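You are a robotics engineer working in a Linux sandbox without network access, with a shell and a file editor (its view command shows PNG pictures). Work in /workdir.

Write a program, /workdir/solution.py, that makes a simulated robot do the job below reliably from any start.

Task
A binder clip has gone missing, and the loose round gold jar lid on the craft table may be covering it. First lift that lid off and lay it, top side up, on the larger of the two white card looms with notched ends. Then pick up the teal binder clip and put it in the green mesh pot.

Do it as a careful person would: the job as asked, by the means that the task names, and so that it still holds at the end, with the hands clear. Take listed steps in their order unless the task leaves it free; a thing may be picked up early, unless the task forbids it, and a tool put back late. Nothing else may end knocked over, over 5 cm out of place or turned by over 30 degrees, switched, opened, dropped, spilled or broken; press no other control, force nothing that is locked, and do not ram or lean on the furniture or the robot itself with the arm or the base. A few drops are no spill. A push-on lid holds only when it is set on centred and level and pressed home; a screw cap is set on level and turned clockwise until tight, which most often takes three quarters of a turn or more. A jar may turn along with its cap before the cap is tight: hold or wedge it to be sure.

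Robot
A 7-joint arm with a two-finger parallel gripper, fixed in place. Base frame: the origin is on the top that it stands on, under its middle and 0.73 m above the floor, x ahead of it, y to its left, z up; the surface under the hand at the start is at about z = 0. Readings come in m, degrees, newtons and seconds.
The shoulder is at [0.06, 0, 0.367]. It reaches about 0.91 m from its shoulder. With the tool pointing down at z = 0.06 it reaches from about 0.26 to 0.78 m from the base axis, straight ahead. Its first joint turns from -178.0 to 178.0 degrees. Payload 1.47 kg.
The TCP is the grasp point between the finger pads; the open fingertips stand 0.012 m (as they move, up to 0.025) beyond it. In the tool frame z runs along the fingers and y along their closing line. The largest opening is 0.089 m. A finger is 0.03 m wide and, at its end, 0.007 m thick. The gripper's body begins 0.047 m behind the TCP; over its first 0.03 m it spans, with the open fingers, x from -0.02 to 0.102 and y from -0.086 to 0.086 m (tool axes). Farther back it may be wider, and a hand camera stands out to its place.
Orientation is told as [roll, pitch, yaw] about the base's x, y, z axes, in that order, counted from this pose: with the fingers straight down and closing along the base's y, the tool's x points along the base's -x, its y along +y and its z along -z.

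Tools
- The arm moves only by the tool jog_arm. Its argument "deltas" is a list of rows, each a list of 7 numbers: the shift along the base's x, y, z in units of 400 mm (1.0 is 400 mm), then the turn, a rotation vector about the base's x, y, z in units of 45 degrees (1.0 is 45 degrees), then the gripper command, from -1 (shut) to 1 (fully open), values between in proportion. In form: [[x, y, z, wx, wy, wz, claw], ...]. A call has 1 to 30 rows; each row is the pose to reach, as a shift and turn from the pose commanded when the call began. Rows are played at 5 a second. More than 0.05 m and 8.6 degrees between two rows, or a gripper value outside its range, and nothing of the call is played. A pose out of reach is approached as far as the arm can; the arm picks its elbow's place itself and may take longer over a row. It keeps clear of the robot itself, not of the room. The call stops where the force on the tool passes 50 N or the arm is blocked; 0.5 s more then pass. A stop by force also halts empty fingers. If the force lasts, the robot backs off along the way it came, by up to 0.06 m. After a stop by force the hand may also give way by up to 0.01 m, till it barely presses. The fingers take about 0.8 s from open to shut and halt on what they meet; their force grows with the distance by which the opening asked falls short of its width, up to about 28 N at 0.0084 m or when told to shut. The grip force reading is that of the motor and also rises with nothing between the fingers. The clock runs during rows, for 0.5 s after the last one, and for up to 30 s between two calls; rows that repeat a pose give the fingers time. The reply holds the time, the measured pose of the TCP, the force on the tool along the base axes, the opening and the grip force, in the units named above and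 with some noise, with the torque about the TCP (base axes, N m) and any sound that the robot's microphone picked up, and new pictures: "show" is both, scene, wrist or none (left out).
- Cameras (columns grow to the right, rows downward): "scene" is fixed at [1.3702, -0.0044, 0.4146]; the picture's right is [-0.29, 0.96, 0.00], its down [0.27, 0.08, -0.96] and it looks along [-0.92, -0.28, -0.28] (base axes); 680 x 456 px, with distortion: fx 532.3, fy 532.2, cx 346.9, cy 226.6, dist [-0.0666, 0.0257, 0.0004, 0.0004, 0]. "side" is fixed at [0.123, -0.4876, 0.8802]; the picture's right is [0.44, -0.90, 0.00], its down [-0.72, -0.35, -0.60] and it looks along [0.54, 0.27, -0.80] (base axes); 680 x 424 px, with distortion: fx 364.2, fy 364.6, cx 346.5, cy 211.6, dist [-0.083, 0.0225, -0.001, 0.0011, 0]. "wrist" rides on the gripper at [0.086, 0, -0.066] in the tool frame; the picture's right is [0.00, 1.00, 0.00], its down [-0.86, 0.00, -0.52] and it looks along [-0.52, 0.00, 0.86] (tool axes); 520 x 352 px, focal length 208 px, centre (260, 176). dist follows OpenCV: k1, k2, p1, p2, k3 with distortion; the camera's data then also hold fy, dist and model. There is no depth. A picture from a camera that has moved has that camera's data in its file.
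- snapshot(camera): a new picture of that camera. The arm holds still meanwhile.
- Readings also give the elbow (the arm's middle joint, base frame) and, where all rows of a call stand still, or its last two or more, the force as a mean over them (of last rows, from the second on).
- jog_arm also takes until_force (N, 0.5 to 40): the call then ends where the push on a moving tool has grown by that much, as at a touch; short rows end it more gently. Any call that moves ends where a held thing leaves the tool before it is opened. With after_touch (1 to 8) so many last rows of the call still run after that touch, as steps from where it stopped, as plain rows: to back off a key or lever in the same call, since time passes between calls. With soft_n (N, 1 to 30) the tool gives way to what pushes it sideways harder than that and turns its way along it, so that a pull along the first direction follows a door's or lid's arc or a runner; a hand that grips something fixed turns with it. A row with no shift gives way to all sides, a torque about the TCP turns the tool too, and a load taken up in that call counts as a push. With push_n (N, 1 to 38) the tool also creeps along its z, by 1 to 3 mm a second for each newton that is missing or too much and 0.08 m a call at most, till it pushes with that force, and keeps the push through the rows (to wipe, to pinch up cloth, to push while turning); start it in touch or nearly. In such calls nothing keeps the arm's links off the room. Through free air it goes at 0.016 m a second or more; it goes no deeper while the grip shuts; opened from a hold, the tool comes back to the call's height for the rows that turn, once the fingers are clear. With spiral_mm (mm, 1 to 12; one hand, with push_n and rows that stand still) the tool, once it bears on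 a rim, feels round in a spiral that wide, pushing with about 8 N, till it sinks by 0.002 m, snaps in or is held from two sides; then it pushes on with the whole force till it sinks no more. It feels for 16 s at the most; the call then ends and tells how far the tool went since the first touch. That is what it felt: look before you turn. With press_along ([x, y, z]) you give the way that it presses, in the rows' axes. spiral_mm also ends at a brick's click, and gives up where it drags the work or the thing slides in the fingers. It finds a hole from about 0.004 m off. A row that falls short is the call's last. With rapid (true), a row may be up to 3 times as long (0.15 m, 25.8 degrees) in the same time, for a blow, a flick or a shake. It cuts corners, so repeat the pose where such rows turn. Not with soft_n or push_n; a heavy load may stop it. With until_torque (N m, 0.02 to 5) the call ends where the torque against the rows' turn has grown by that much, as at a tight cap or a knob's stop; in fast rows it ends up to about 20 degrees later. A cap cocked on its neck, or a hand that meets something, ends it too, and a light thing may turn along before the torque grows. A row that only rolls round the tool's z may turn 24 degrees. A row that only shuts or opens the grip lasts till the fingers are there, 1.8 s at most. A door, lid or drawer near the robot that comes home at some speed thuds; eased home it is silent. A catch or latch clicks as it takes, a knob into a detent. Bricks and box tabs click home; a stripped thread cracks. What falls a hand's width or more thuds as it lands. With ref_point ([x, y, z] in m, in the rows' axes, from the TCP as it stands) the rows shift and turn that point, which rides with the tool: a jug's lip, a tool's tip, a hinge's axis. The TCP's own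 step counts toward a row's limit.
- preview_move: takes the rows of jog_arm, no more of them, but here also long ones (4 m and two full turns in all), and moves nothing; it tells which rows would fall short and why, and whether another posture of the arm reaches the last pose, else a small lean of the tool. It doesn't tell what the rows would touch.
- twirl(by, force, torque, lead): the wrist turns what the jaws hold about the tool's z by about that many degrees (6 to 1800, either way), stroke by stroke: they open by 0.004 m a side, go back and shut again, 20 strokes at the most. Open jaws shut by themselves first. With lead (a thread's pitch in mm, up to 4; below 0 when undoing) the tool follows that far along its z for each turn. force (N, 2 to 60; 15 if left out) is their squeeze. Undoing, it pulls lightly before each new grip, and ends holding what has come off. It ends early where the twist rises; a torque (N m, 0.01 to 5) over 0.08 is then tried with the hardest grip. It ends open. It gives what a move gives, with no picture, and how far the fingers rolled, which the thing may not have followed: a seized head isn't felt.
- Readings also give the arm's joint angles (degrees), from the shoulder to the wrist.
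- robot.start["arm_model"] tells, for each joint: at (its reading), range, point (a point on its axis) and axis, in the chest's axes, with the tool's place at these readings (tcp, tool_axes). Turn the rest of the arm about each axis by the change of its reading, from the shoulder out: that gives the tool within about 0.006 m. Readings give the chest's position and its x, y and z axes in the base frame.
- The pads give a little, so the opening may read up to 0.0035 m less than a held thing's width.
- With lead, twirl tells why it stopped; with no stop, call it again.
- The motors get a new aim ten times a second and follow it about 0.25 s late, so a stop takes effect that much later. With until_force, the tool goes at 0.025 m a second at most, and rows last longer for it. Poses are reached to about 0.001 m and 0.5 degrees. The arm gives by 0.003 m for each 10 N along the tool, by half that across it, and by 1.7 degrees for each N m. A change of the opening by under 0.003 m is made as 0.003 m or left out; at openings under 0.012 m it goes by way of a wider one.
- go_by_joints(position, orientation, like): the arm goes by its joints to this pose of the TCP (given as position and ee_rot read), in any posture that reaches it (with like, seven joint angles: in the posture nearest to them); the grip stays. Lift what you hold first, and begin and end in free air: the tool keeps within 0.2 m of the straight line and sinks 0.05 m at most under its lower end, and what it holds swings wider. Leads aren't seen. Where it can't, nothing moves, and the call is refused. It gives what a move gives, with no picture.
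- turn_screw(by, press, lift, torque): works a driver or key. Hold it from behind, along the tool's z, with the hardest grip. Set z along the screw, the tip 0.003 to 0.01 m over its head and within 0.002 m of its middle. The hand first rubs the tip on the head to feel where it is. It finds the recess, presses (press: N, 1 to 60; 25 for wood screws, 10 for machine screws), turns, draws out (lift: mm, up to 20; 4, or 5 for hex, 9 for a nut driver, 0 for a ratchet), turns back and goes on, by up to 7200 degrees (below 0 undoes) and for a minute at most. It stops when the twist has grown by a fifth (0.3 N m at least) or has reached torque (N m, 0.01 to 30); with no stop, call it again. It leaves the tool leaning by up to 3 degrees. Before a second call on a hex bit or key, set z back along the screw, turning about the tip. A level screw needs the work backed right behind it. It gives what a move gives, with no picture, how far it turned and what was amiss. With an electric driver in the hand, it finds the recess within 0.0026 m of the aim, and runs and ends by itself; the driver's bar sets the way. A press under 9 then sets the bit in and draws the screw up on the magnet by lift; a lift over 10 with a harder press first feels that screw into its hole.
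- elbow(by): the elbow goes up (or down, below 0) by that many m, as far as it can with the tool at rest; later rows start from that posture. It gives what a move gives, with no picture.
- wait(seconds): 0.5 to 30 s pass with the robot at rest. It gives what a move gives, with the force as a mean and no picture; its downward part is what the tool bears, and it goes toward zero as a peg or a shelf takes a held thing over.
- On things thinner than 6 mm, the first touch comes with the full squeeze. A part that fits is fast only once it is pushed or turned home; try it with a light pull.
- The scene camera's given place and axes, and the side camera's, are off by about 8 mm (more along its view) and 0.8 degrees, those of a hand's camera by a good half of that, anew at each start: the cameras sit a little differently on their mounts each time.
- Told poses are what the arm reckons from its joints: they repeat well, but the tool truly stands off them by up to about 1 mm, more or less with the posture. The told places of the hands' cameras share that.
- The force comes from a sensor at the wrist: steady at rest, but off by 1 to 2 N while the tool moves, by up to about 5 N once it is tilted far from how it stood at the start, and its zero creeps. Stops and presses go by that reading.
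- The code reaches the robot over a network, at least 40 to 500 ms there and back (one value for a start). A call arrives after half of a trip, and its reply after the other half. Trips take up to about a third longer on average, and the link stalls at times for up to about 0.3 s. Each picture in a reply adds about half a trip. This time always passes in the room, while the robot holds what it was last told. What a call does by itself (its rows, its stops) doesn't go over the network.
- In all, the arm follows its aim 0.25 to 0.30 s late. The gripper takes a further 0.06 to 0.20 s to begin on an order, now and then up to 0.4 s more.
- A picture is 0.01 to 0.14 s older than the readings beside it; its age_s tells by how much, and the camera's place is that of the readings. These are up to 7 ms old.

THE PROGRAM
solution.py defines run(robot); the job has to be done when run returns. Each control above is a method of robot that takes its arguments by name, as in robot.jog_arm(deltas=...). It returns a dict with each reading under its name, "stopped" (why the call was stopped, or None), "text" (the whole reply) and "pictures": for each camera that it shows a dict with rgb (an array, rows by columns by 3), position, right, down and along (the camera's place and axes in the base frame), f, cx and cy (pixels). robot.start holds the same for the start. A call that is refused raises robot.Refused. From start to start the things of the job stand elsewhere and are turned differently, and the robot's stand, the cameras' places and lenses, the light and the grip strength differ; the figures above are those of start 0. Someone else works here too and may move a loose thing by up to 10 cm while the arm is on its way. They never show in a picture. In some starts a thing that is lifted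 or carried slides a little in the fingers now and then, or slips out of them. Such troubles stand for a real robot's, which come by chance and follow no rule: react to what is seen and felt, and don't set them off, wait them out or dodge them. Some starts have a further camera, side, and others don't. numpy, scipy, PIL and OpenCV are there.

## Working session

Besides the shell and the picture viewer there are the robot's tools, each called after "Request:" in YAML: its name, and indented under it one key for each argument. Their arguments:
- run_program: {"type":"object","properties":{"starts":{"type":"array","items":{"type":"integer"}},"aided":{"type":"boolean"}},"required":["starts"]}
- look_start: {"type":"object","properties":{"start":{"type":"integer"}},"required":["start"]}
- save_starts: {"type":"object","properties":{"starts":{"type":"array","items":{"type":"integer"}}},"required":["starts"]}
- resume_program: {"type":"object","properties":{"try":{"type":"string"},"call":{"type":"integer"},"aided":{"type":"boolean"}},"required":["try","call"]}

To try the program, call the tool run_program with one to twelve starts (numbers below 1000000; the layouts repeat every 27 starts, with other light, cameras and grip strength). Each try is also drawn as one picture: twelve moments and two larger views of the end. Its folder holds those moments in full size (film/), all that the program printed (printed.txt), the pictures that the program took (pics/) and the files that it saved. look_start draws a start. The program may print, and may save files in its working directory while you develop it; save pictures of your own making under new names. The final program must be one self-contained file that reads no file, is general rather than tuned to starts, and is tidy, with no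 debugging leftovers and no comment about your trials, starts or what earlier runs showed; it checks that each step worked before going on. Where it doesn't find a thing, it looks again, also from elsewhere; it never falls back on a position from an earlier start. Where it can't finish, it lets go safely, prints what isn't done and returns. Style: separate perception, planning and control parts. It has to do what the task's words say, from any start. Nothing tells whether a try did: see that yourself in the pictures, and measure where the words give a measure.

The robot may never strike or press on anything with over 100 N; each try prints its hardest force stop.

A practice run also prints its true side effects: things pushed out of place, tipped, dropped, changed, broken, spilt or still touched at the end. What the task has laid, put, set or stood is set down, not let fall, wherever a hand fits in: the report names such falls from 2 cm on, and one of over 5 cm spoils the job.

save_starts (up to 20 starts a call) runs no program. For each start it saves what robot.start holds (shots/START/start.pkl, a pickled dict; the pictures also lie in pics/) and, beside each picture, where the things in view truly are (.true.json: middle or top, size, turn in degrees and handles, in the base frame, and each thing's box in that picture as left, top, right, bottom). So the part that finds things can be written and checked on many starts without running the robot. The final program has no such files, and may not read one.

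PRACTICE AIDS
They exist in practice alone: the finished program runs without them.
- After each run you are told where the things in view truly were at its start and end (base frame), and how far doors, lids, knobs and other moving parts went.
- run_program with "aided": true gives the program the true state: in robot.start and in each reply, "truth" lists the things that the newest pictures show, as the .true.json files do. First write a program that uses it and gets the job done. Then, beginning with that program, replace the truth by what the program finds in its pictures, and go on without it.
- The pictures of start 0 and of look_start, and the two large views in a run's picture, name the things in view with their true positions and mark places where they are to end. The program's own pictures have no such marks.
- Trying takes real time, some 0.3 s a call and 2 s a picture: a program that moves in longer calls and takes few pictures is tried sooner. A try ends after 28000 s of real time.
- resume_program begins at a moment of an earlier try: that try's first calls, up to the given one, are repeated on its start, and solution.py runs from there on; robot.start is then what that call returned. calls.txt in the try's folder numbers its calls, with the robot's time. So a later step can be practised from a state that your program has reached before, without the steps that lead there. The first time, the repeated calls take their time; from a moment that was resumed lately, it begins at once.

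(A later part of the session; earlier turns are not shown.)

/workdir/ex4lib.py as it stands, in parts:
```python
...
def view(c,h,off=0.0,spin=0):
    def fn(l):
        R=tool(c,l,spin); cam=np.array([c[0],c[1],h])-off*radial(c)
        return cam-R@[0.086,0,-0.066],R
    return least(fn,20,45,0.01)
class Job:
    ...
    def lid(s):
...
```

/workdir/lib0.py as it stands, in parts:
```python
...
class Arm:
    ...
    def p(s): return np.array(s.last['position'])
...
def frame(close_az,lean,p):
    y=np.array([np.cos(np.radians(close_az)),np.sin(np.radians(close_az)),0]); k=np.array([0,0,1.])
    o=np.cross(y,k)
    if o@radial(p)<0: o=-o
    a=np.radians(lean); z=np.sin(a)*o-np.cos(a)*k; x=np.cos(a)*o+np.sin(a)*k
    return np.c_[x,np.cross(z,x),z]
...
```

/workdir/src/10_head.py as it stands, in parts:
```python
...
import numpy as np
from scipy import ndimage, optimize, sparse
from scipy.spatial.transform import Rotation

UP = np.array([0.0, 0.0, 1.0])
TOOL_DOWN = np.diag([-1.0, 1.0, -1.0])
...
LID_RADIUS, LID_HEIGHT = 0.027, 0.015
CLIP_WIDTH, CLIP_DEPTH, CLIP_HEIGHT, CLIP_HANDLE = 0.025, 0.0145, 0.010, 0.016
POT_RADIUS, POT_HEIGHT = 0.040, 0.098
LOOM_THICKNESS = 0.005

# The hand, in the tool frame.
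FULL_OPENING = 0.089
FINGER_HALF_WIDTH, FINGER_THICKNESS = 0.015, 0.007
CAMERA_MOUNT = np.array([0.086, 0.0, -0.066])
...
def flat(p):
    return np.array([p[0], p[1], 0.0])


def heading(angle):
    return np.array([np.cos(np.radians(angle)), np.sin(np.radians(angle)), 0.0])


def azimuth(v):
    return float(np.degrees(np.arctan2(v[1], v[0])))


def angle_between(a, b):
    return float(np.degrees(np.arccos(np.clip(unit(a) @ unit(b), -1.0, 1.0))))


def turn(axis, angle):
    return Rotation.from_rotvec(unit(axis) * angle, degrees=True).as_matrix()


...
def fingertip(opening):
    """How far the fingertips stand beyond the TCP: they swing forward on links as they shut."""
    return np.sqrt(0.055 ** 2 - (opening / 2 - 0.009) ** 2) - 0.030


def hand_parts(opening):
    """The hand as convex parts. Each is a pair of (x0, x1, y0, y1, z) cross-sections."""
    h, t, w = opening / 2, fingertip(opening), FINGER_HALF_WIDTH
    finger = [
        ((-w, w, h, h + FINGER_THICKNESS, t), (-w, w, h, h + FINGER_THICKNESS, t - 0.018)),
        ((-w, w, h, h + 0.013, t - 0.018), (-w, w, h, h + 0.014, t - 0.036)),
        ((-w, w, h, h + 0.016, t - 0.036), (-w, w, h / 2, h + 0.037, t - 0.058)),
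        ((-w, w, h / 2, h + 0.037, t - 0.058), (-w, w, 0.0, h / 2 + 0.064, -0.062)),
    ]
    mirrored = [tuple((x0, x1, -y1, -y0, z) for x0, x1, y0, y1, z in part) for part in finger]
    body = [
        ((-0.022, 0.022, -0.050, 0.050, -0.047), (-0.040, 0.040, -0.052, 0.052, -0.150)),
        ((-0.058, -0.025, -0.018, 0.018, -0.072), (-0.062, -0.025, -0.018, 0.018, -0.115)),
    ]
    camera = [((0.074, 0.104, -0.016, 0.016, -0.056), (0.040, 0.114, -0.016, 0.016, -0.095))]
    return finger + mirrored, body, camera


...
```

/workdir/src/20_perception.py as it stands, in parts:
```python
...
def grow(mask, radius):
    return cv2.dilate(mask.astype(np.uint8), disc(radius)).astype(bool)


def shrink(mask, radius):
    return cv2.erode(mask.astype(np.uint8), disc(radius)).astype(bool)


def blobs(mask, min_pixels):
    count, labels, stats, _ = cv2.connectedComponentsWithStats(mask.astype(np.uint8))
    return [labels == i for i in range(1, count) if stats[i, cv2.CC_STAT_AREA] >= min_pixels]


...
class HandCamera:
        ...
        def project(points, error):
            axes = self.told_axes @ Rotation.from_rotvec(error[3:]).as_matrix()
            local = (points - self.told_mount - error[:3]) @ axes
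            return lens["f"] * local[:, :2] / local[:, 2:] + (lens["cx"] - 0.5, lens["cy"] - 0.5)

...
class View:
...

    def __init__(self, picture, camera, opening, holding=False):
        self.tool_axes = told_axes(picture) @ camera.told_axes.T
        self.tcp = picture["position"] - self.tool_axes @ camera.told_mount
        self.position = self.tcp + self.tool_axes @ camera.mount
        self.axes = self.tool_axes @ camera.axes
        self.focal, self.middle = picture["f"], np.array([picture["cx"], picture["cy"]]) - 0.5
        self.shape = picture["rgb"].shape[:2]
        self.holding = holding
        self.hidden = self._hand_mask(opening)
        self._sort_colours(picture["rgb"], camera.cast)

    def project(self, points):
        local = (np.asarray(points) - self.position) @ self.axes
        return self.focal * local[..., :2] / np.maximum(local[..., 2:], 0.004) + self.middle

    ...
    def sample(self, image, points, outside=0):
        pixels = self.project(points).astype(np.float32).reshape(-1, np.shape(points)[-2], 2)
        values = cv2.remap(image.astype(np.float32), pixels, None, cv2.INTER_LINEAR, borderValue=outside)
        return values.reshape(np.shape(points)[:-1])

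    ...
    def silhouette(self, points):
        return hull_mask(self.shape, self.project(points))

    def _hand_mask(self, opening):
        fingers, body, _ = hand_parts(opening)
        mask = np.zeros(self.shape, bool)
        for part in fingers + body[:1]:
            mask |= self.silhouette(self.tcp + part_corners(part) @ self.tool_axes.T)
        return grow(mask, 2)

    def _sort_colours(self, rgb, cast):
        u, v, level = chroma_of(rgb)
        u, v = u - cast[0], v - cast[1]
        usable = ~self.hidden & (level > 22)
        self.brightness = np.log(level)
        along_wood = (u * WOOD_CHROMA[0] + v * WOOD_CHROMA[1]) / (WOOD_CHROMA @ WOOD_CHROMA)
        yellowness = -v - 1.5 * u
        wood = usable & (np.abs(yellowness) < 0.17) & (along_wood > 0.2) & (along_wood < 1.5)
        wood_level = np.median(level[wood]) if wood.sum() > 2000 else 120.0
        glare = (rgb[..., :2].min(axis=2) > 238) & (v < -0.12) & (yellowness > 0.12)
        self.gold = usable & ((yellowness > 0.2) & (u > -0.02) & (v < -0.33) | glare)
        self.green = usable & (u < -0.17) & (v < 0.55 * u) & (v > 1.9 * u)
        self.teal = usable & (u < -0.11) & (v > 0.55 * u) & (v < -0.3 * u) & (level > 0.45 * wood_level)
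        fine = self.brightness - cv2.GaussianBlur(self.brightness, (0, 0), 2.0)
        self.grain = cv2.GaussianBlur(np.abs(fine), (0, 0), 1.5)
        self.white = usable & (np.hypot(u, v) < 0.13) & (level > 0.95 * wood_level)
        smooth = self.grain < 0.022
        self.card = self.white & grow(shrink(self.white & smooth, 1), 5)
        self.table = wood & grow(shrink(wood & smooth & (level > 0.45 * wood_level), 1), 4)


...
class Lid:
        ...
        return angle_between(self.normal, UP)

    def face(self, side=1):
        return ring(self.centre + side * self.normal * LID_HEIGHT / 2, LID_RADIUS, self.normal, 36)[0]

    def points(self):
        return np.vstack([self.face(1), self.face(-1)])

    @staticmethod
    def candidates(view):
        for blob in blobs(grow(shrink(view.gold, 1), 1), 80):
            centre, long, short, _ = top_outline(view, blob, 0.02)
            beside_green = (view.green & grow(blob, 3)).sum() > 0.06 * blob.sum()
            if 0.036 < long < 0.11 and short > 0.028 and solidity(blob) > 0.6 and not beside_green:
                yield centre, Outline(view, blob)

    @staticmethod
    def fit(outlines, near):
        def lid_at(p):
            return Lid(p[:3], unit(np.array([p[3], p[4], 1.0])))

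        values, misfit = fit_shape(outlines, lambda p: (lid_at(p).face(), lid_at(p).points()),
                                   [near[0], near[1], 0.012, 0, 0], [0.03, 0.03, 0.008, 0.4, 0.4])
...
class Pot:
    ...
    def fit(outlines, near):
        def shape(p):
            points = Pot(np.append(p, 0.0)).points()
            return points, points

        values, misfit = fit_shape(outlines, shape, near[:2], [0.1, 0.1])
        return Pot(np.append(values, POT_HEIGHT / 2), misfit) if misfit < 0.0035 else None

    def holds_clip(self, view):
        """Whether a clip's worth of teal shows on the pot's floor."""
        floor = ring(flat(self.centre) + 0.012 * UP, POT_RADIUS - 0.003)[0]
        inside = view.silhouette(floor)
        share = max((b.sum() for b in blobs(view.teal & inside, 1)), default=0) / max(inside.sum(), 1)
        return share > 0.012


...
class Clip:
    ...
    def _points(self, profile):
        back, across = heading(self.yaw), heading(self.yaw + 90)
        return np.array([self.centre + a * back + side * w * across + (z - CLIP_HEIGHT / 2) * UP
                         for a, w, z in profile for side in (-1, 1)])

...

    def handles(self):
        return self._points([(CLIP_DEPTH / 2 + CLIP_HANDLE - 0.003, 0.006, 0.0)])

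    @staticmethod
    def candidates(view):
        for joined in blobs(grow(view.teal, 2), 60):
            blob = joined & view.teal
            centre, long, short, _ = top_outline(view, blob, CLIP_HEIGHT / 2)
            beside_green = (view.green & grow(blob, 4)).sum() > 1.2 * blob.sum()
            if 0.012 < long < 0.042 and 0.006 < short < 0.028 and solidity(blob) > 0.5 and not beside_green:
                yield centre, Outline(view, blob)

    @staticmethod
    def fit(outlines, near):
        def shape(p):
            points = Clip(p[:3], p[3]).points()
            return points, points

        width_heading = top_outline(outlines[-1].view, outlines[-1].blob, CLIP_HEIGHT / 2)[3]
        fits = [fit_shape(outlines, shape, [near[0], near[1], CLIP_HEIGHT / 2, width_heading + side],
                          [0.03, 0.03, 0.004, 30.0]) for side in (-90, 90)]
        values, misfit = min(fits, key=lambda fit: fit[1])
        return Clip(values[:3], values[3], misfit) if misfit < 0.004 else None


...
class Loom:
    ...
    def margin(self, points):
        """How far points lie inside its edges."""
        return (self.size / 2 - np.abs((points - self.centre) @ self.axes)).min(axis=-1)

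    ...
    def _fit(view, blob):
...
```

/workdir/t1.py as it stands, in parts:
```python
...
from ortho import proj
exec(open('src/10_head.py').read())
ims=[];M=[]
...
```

```bash
cd /workdir; python - <<'E'
s=open('src/10_head.py').read()
s=s.replace("""from scipy import ndimage, optimize, sparse
""","""from scipy import ndimage, optimize, sparse
from scipy.sparse.csgraph import dijkstra
""")
s=s.replace("""LOOM_THICKNESS = 0.005
""","""LOOM_THICKNESS, LARGE_LOOM_MIN_AREA = 0.005, 0.026
""")
s=s.replace("""        ((-0.058, -0.025, -0.018, 0.018, -0.072), (-0.062, -0.025, -0.018, 0.018, -0.115)),
""","""        ((-0.058, -0.025, -0.018, 0.018, -0.072), (-0.062, -0.025, -0.018, 0.018, -0.115)),
        ((-0.042, 0.042, -0.042, 0.042, -0.150), (-0.048, 0.048, -0.048, 0.048, -0.290)),
""")
open('src/10_head.py','w').write(s)

s=open('src/20_perception.py').read()
s=s.replace("def __init__(self, picture, camera, opening, holding=False):","def __init__(self, picture, camera, opening):").replace("        self.holding = holding\n","")
s=s.replace("""    def _hand_mask(self, opening):""","""    def share(self, mask, points):
        \"\"\"The part of a shape's visible silhouette that a mask covers.\"\"\"
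        visible = self.silhouette(points) & ~self.hidden
        return (mask & visible).sum() / max(visible.sum(), 1)

    def _hand_mask(self, opening):""")
s=s.replace("""        smooth = self.grain < 0.022
        self.card = self.white & grow(shrink(self.white & smooth, 1), 5)
        self.table = wood & grow(shrink(wood & smooth & (level > 0.45 * wood_level), 1), 4)
""","""        self.smooth = self.grain < 0.022
        self.card = self.white & grow(shrink(self.white & self.smooth, 1), 5)
        self.table = wood & grow(shrink(wood & self.smooth & (level > 0.45 * wood_level), 1), 4)
""")
s=s.replace("""    @staticmethod
    def find_all(view):
        \"\"\"The white cards with a notched end that a view shows, the largest first.\"\"\"
        joined = shrink(grow(view.card, 3), 3)
        cards = [Loom._fit(view, blob) for blob in blobs(grow(shrink(joined, 4), 4), 700)]
        return sorted((c for c in cards if c and c.notches > 0.02), key=lambda card: -card.area)
""","""    def ends(self):
        \"\"\"The middles of the two short sides, the one nearer to the robot first.\"\"\"
        half = self.axes[:, np.argmax(self.size)] * self.size.max() / 2
        return sorted((self.centre - half, self.centre + half), key=np.linalg.norm)

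    def carries(self, lid):
        return self.margin(lid.centre) > LID_RADIUS and lid.tilt < 10 and lid.centre[2] < 0.022

    def free_spot(self, view):
        \"\"\"A place near its middle with room for the lid, clear of its edges and of what lies on it.\"\"\"
        a, b = np.meshgrid(*(np.arange(-s / 2, s / 2, 0.002) for s in self.size))
        points = self.centre + np.stack([a, b], axis=-1) @ self.axes.T
        clear = view.sample(view.white & view.smooth, points) > 0.5
        room = 0.002 * ndimage.distance_transform_edt(np.pad(shrink(grow(clear, 1), 1), 1))[1:-1, 1:-1]
        score = np.minimum(room, LID_RADIUS + 0.012) - 0.1 * np.hypot(a, b)
        score -= self.margin(points) < LID_RADIUS + 0.015
        return points.reshape(-1, 3)[np.argmax(score)]

    @staticmethod
    def cards(view):
        \"\"\"Every white rectangular card that a view shows, notched or not.\"\"\"
        joined = shrink(grow(view.card, 3), 3)
        cards = [Loom._fit(view, blob) for blob in blobs(grow(shrink(joined, 4), 4), 700)]
        return [card for card in cards if card]
""")
s+='''

class Terrain:
    """A map of the table top: where it is bare, and about how high the things on it stand."""

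    CELL, TALLEST = 0.004, 0.07
    UNSEEN, TABLE, CARD, THING = range(4)

    def __init__(self):
        self.corner = np.array([-0.6, -1.1])
        x, y = np.meshgrid(np.arange(-0.6, 1.1, self.CELL), np.arange(-1.1, 0.7, self.CELL), indexing="ij")
        self.points = np.stack([x, y, 0 * x], axis=-1)
        self.kind = np.full(x.shape, self.UNSEEN, np.uint8)
        self.pot = None

    def add(self, view, target=None):
        """Enter a view. The target's outline, given as points, is entered as bare table."""
        kind = np.select([view.hidden, view.table, view.card], [self.UNSEEN, self.TABLE, self.CARD], self.THING)
        if target is not None:
            kind[grow(view.silhouette(target), 4) & ~view.hidden] = self.TABLE
        if self.pot:
            kind[grow(view.silhouette(self.pot.points()), 3)] = self.UNSEEN
        pixels = view.project(self.points).astype(np.float32)
        seen = cv2.remap(kind.astype(np.uint8), pixels, None, cv2.INTER_NEAREST, borderValue=self.UNSEEN)
        steep = np.linalg.norm((self.points - view.position)[..., :2], axis=-1) < 0.85 * view.position[2]
        fresh = (seen != self.UNSEEN) & (steep | (self.kind == self.UNSEEN))
        self.kind[fresh] = seen[fresh]

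    @property
    def cluttered(self):
        return np.isin(self.kind, (self.THING, self.UNSEEN))

    def heights(self):
        """Loose things are taken to be as high as they are wide. The pot is not in this map."""
        heights = np.where(self.kind == self.TABLE, 0.0, LOOM_THICKNESS)
        for radius in range(1, 10):
            heights[grow(shrink(self.cluttered, radius), radius)] = min(2 * radius * self.CELL, self.TALLEST)
        return heights

    def cells(self, points):
        index = np.round((points[..., :2] - self.corner) / self.CELL).astype(int)
        return tuple(np.moveaxis(np.clip(index, 0, np.array(self.kind.shape) - 1), -1, 0))
'''
s=s.replace("""    def holds_clip(self, view):""","""    def gap(self, points):
        \"\"\"How far points stay from the pot, taken as a solid.\"\"\"
        beside = np.linalg.norm((points - self.centre)[..., :2], axis=-1) - POT_RADIUS
        return np.maximum(beside, points[..., 2] - POT_HEIGHT)

    def holds_clip(self, view):""")
s=s.replace("""    def handles(self):
        return self._points([(CLIP_DEPTH / 2 + CLIP_HANDLE - 0.003, 0.006, 0.0)])
""","""    def handles(self):
        \"\"\"The tips of the two wire handles: one lies on the table and one slopes upward.\"\"\"
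        tip = CLIP_DEPTH / 2 + CLIP_HANDLE
        return self._points([(tip, 0.006, 0.0), (tip - 0.006, 0.006, 2 * CLIP_HEIGHT)])

    def extent(self):
        return np.vstack([self.points(), self.handles()])

    def handle_evidence(self, view):
        \"\"\"How much fine detail shows where the handles should be.\"\"\"
        tips, body = self.handles(), np.array([self.centre])
        place = view.silhouette(np.vstack([tips, (tips + body) / 2])) & ~view.hidden
        place &= ~grow(view.silhouette(self.points()), 3)
        return float(np.minimum(view.grain[place], 0.08).mean()) if place.any() else 0.02
""")
s=s.replace("""        values, misfit = min(fits, key=lambda fit: fit[1])
        return Clip(values[:3], values[3], misfit) if misfit < 0.004 else None
""","""        clips = [Clip(values[:3], values[3], misfit) for values, misfit in fits]
        clip = max(clips, key=lambda c: np.mean([c.handle_evidence(o.view) for o in outlines]) - 20 * c.misfit)
        return clip if clip.misfit < 0.004 else None
""")
s=s.replace("""        return np.vstack([self.face(1), self.face(-1)])
""","""        return np.vstack([self.face(1), self.face(-1)])

    def extent(self):
        return self.points()
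""")
open('src/20_perception.py','w').write(s)
E
cat > src/30_planning.py <<'E'


# ======================================================================================
# Planning
# ======================================================================================

SHOULDER = np.array([0.06, 0.0, 0.367])
ARM_LENGTH, WRIST_BEHIND, WRIST_ASIDE = 0.6489, 0.2468, 0.076
TRAVEL_HEIGHT = POT_HEIGHT + 0.05           # at this TCP height the whole hand clears the pot
MAY_BE_MOVED = 0.10                         # how far someone may shift a loose thing


def bearing(point):
    return azimuth(point - SHOULDER)


def radius_of(point):
    return np.linalg.norm((point - SHOULDER)[..., :2], axis=-1)


@dataclass
class Pose:
    position: np.ndarray
    axes: np.ndarray

    def to_base(self, points):
        return self.position + points @ self.axes.T

    def to_tool(self, points):
        return (points - self.position) @ self.axes

    def raised(self, by):
        return Pose(self.position + by * UP, self.axes)

    def at_least(self, height):
        return self.raised(max(height - self.position[2], 0.0))

    def angle_to(self, other):
        return float(np.degrees(Rotation.from_matrix(other.axes @ self.axes.T).magnitude()))

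    @property
    def reachable(self):
        wrist = self.position - WRIST_BEHIND * self.axes[:, 2] - SHOULDER
        along = wrist @ self.axes[:, 2]
        aside = np.linalg.norm(wrist - along * self.axes[:, 2]) - WRIST_ASIDE
        return np.hypot(along, aside) < ARM_LENGTH - 0.004

    @property
    def spin(self):
        """How far the wrist is rolled from having the camera on the side away from the robot."""
        return angle_between(self.axes[:, 1], heading(bearing(self.position) - 90))

    def leaned_into_reach(self):
        side = heading(bearing(self.position) - 90)
        poses = (Pose(self.position, turn(side, lean) @ self.axes) for lean in range(60))
        return next((pose for pose in poses if pose.reachable), self)


def tool_axes(front, lean):
    """The fingers point down and lean toward a heading, and the camera is on that side too."""
    out, c, s = heading(front), np.cos(np.radians(lean)), np.sin(np.radians(lean))
    return np.column_stack([c * out + s * UP, heading(front - 90), s * out - c * UP])


def blend_axes(start, goal, share, position):
    """An orientation between those of two poses, counted from the arm's own bearing."""
    a, b = (turn(UP, -bearing(pose.position)) @ pose.axes for pose in (start, goal))
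    change = Rotation.from_matrix(b @ a.T).as_rotvec()
    return turn(UP, bearing(position)) @ Rotation.from_rotvec(share * change).as_matrix() @ a


def hand_points(opening):
    """Points that fill the hand, in the tool frame."""
    fingers, body, camera = hand_parts(opening)
    points = []
    for parts, spacing in ((fingers, 0.006), (body + camera, 0.014)):
        for first, last in parts:
            for x0, x1, y0, y1, z in np.linspace(first, last, int(abs(first[4] - last[4]) / spacing) + 2):
                points += [(x, y, z) for x in np.linspace(x0, x1, int((x1 - x0) / spacing) + 2)
                           for y in np.linspace(y0, y1, int((y1 - y0) / spacing) + 2)]
    return np.array(points)


def view_pose(target, height=TRAVEL_HEIGHT, inward=0.03, aside=0.0):
    """The pose with the TCP at a height and the camera nearly over a target."""
    camera = target - inward * heading(bearing(target)) + aside * heading(bearing(target) + 90)
    for lean in range(20, 60):
        axes = tool_axes(bearing(camera), lean)
        pose = Pose(flat(camera - axes @ CAMERA_MOUNT) + height * UP, axes)
        if pose.reachable:
            break
    return pose


def sweep_poses(bearings, radius, height):
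    return [view_pose(SHOULDER + radius * heading(b), height, inward=0.0) for b in bearings]


def travel_path(start, goal):
    """Straight up, round the robot above everything on the table, and straight down."""
    first, last = start.at_least(TRAVEL_HEIGHT), goal.at_least(TRAVEL_HEIGHT)
    ends = [(bearing(p.position), radius_of(p.position), p.position[2]) for p in (first, last)]
    path = [first.leaned_into_reach()]
    for share in np.linspace(0, 1, int(abs(ends[1][0] - ends[0][0]) / 12) + 3)[1:]:
        angle, radius, height = (1 - share) * np.array(ends[0]) + share * np.array(ends[1])
        position = flat(SHOULDER) + radius * heading(angle) + height * UP
        path.append(Pose(position, blend_axes(first, last, share, position)).leaned_into_reach())
    return path + [goal]


class Clearance:
    """Scores poses of the hand against the terrain."""

    def __init__(self, terrain):
        self.terrain, self.heights = terrain, terrain.heights()

    def cost(self, pose, hand, floor):
        """Infinite if the arm or the pot rules the pose out, else how much of the hand meets things."""
        if not pose.reachable or pose.spin > 140:
            return np.inf
        points = pose.to_base(hand)
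        if points[hand[:, 2] < -0.045, 2].min() < floor + 0.008:
            return np.inf
        if self.terrain.pot and self.terrain.pot.gap(points).min() < 0.007:
            return np.inf
        depth = self.heights[self.terrain.cells(points)] - np.maximum(points[:, 2], LOOM_THICKNESS)
        return float(np.clip(depth / 0.02, 0, 1).sum())


@dataclass
class Grip:
    """One way for the fingers to take a thing."""
    centre: np.ndarray          # of the place to squeeze, on the surface under it
    front: float                # heading of the camera's side; the fingers close across it
    width: float
    opening: float
    bite: float                 # height over the fingers' lowest corner at which the pads should bear
    hover: float                # height from which to take the last look
    cost: float

    def pose(self, lean):
        """The open hand, touching the surface, with the thing in the middle of what the pads cover."""
        axes, slope = tool_axes(self.front, lean), np.tan(np.radians(max(abs(lean), 0.01)))
        side = 1.0 if lean >= 0 else -1.0
        lead = (min(self.bite / slope, 2 * FINGER_HALF_WIDTH) - self.bite * slope) / 2
        corner = np.array([-side * FINGER_HALF_WIDTH, 0.0, fingertip(self.width)])
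        position = self.centre - side * lead * heading(self.front) - axes @ corner
        return Pose(position, axes).raised(-self.finger_drop(axes))

    def finger_drop(self, axes):
        """How far the fingertips sink while they shut."""
        return (fingertip(self.opening) - fingertip(self.width)) * axes[2, 2]


def lid_grips(lid):
    """Across any diameter; a tilted lid is best taken across its level one."""
    floor = max(lid.points()[:, 2].min(), 0.0)
    for offset in range(0, 360, 10):
        yield Grip(flat(lid.centre) + floor * UP, azimuth(lid.normal) + offset, 2 * LID_RADIUS,
                   2 * LID_RADIUS + 0.014, bite=0.008, hover=0.045,
                   cost=2.0 * max(lid.tilt - 5, 0) * abs(np.sin(np.radians(offset))))


def clip_grips(clip):
    """Best across the width of the body; squeezed from other sides, it turns until it is held."""
    for offset in range(0, 360, 15):
        front, askew = clip.yaw + offset, abs(np.sin(np.radians(offset)))
        across = (clip.extent() - clip.centre) @ heading(front + 90)
        centre = flat(clip.centre) + (across.max() + across.min()) / 2 * heading(front + 90)
        width = float(np.ptp(across))
        yield Grip(centre + max(clip.base, 0.0) * UP, front, width, width + 0.015, bite=0.0035, hover=0.03,
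                   cost=10.0 * (askew > 0.01) + 20.0 * askew)


def plan_grasp(grips, terrain, failed, keep=None):
    """The best grip and its pose. Headings that failed are avoided; one already taken up is kept."""
    clearance, options = Clearance(terrain), []
    for grip in grips:
        hand = np.vstack([hand_points(grip.opening + 0.002), hand_points(grip.width)])
        cost = grip.cost + 25.0 * sum(abs(heading(grip.front) @ heading(f)) > 0.96 for f in failed)
        for lean in range(-48, 61, 2):
            pose = grip.pose(lean)
            comfort = 0.1 * abs(lean - 8) + 0.04 * pose.spin + (0.1 * pose.angle_to(keep) if keep else 0.0)
            options.append((cost + comfort + clearance.cost(pose, hand, grip.centre[2]) / 2, grip, pose))
    cost, grip, pose = min(options, key=lambda option: option[0])
    return (grip, pose) if np.isfinite(cost) else (None, None)


def plan_set_down(held, load, opening, spot, terrain):
    """The pose that stands the load on a spot, turned only about the vertical from how it is held."""
    clearance, hand, options = Clearance(terrain), hand_points(opening), []
    for angle in range(-180, 180, 10):
        axes = turn(UP, angle) @ held.axes
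        hanging = load @ axes.T
        pose = Pose(spot - flat(hanging.mean(axis=0)) - hanging[:, 2].min() * UP, axes)
        options.append((clearance.cost(pose, hand, spot[2]) + 0.05 * (abs(angle) + pose.spin), pose))
    cost, pose = min(options, key=lambda option: option[0])
    return pose if np.isfinite(cost) else None


def plan_release(pot, load, opening):
    """The pose that takes the load deepest into the pot, coming straight down clear of the rim."""
    points = np.vstack([hand_points(opening), load])
    for lean in range(4, 60):
        axes, options = tool_axes(bearing(pot.centre), lean), []
        turned = points @ axes.T
        for shift in np.arange(-0.02, 0.021, 0.002):
            offset = shift * heading(bearing(pot.centre))
            outside = np.linalg.norm((turned + offset)[:, :2], axis=1) > POT_RADIUS - 0.006
            options.append(Pose(pot.mouth + offset + (0.003 - turned[outside, 2].min()) * UP, axes))
        pose = min(options, key=lambda option: option.position[2])
        if pose.reachable and pose.at_least(TRAVEL_HEIGHT).reachable:
            return pose
    return None


def cheapest_route(cost, start, goal):
    """Dijkstra's shortest way over a grid of costs, as rows of cell indices."""
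    index = np.arange(cost.size).reshape(cost.shape)
    pairs = [(index[:-1], index[1:], 1.0), (index[:, :-1], index[:, 1:], 1.0),
             (index[:-1, :-1], index[1:, 1:], 2 ** 0.5), (index[:-1, 1:], index[1:, :-1], 2 ** 0.5)]
    a, b = (np.concatenate([pair[i].ravel() for pair in pairs]) for i in (0, 1))
    lengths = np.concatenate([np.full(pair[0].size, pair[2]) for pair in pairs])
    graph = sparse.csr_matrix((lengths * (cost.flat[a] + cost.flat[b]), (a, b)), shape=(cost.size, cost.size))
    _, towards_goal = dijkstra(graph, directed=False, indices=index[goal], return_predecessors=True)
    route = [index[start]]
    while route[-1] != index[goal]:
        route.append(towards_goal[route[-1]])
    return np.column_stack(np.unravel_index(route, cost.shape))


def carry_path(terrain, start, goal, load, opening):
    """A way that keeps the load low over clear ground, where a slip does least harm."""
    stride = 3
    cell, places = stride * terrain.CELL, terrain.points[::stride, ::stride]
    heights = ndimage.maximum_filter(terrain.heights(), stride)[::stride, ::stride]
    heights[terrain.pot.gap(places) < MAY_BE_MOVED] = POT_HEIGHT

    # The TCP height that each place needs, for a hand that may be turned any way round.
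    points = np.vstack([hand_points(opening), load])
    points = np.vstack([points @ start.axes.T, points @ goal.axes.T])
    spread = np.linalg.norm(points[:, :2], axis=1) + cell / 2
    distance = cell * np.hypot(*np.mgrid[-15:16, -15:16])
    underside = np.where(spread >= distance[..., None], points[:, 2], 1.0).min(axis=-1)
    needed = ndimage.grey_dilation(heights, structure=-underside) + 0.018

    clutter = ndimage.gaussian_filter(terrain.cluttered.astype(float), 0.03 / terrain.CELL)[::stride, ::stride]
    stretch = np.maximum(np.abs(radius_of(places) - 0.5) - 0.17, 0.0)
    ends = [tuple(i // stride for i in terrain.cells(pose.position + cell / 3)) for pose in (start, goal)]
    route = cheapest_route(1 + 30 * (needed - needed.min()) + 6 * clutter + 30 * stretch, *ends)

    track = np.vstack([flat(start.position), places[tuple(route[1:-1].T)], flat(goal.position)])
    track[1:-1] = ndimage.uniform_filter1d(track, 3, axis=0)[1:-1]
    along = np.concatenate([[0.0], np.cumsum(np.linalg.norm(np.diff(track, axis=0), axis=1))])
    lowest = needed[tuple(i // stride for i in terrain.cells(track + cell / 3))]
    lowest[0], lowest[-1] = max(lowest[0], start.position[2]), max(lowest[-1], goal.position[2])
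    track[:, 2] = (lowest - 1.5 * np.abs(along[:, None] - along)).max(axis=1)
    shares = along / along[-1] if along[-1] else np.linspace(0, 1, len(along))
    return [Pose(p, blend_axes(start, goal, share, p)).leaned_into_reach() for p, share in zip(track, shares)]
E
cat > src/40_control.py <<'E'


# ======================================================================================
# Control
# ======================================================================================

class Setback(Exception):
    """A step did not work out, and may be tried again."""


class Arm:
    """Moves the arm through poses and works the fingers."""

    ROWS_PER_CALL, SHIFT_UNIT, TURN_UNIT = 30, 0.4, 45.0

    def __init__(self, robot):
        self.robot, self.reading = robot, robot.start
        self.opening = FULL_OPENING
        self.holding = False

    @property
    def pose(self):
        turned = Rotation.from_euler("xyz", self.reading["ee_rot"], degrees=True).as_matrix()
        return Pose(np.array(self.reading["position"], float), turned @ TOOL_DOWN)

    @property
    def width(self):
        return self.reading["width"]

    def picture(self):
        return self.robot.snapshot(camera="wrist")["pictures"]["wrist"]

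    def take_posture(self, pose):
        """Go to a pose by the joints, with the elbow up and the wrist unrolled."""
        angles = Rotation.from_matrix(pose.axes @ TOOL_DOWN).as_euler("xyz", degrees=True)
        self.reading = self.robot.go_by_joints(position=pose.position.tolist(), orientation=angles.tolist(),
                                               like=[bearing(pose.position), 0, 0, 100, 0, 50, 0])

    def follow(self, path, step=0.03):
        """Go through poses in free air."""
        stopped = self._play(self._subdivide(path, step))
        if stopped:
            raise Setback(f"the arm was stopped ({stopped})")

    def travel(self, goal):
        self.follow(travel_path(self.pose, goal))

    def feel(self, goal, step=0.005):
        """Go slowly to a pose, or until the hand or its load touches something. True at a touch."""
        return bool(self._play(self._subdivide([goal], step), until_force=2.0))

    def touch_down(self, expected):
        """Come down to where a surface is expected, and on gently until it is felt."""
        if not self.feel(expected.raised(0.006)):
            self.feel(expected.raised(-0.010), step=0.002)

    def set_opening(self, opening):
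        self.opening, self.holding = min(opening, FULL_OPENING), False
        self._jog([np.zeros(6)] * 2)

    def shut(self, least, most):
        """Shut the fingers and check that they stop at a width that suits the thing."""
        self.set_opening(0.0)
        self.holding = self.width > 0.0015
        if not least < self.width < most:
            raise Setback(f"the fingers shut to {1000 * self.width:.0f} mm")

    def _subdivide(self, path, step):
        """Poses evenly spread along a path, near enough to each other for one row each."""
        path = [self.pose] + list(path)
        rows = np.cumsum([0.0] + [max(np.linalg.norm(b.position - a.position) / step, a.angle_to(b) / 6.0, 1e-6)
                                  for a, b in zip(path, path[1:])])
        poses = []
        for row in np.linspace(0, rows[-1], int(np.ceil(rows[-1])) + 1)[1:]:
            i = min(np.searchsorted(rows, row), len(path) - 1)
            a, b, share = path[i - 1], path[i], (row - rows[i - 1]) / (rows[i] - rows[i - 1])
            change = Rotation.from_rotvec(share * Rotation.from_matrix(b.axes @ a.axes.T).as_rotvec())
            poses.append(Pose(a.position + share * (b.position - a.position), change.as_matrix() @ a.axes))
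        return poses

    def _play(self, poses, **options):
        """Play poses as rows. Gives the reason if a call was stopped."""
        for first in range(0, len(poses), self.ROWS_PER_CALL):
            batch, now = poses[first:first + self.ROWS_PER_CALL], self.pose
            stopped = self._jog([np.concatenate([
                (pose.position - now.position) / self.SHIFT_UNIT,
                Rotation.from_matrix(pose.axes @ now.axes.T).as_rotvec(degrees=True) / self.TURN_UNIT])
                for pose in batch], **options)
            if self.holding and (self.width < 0.001 or "left the tool" in (stopped or "")):
                self.holding = False
                raise Setback("the thing slipped out of the fingers")
            if stopped:
                return stopped
            if np.linalg.norm(self.pose.position - batch[-1].position) > 0.008:
                raise Setback("the arm fell short of a pose")
        return None

    def _jog(self, moves, **options):
        claw = 2 * self.opening / FULL_OPENING - 1
        self.reading = self.robot.jog_arm(deltas=[[*map(float, move), float(claw)] for move in moves], **options)
        return self.reading["stopped"]
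E
```

```text
(no output)
```

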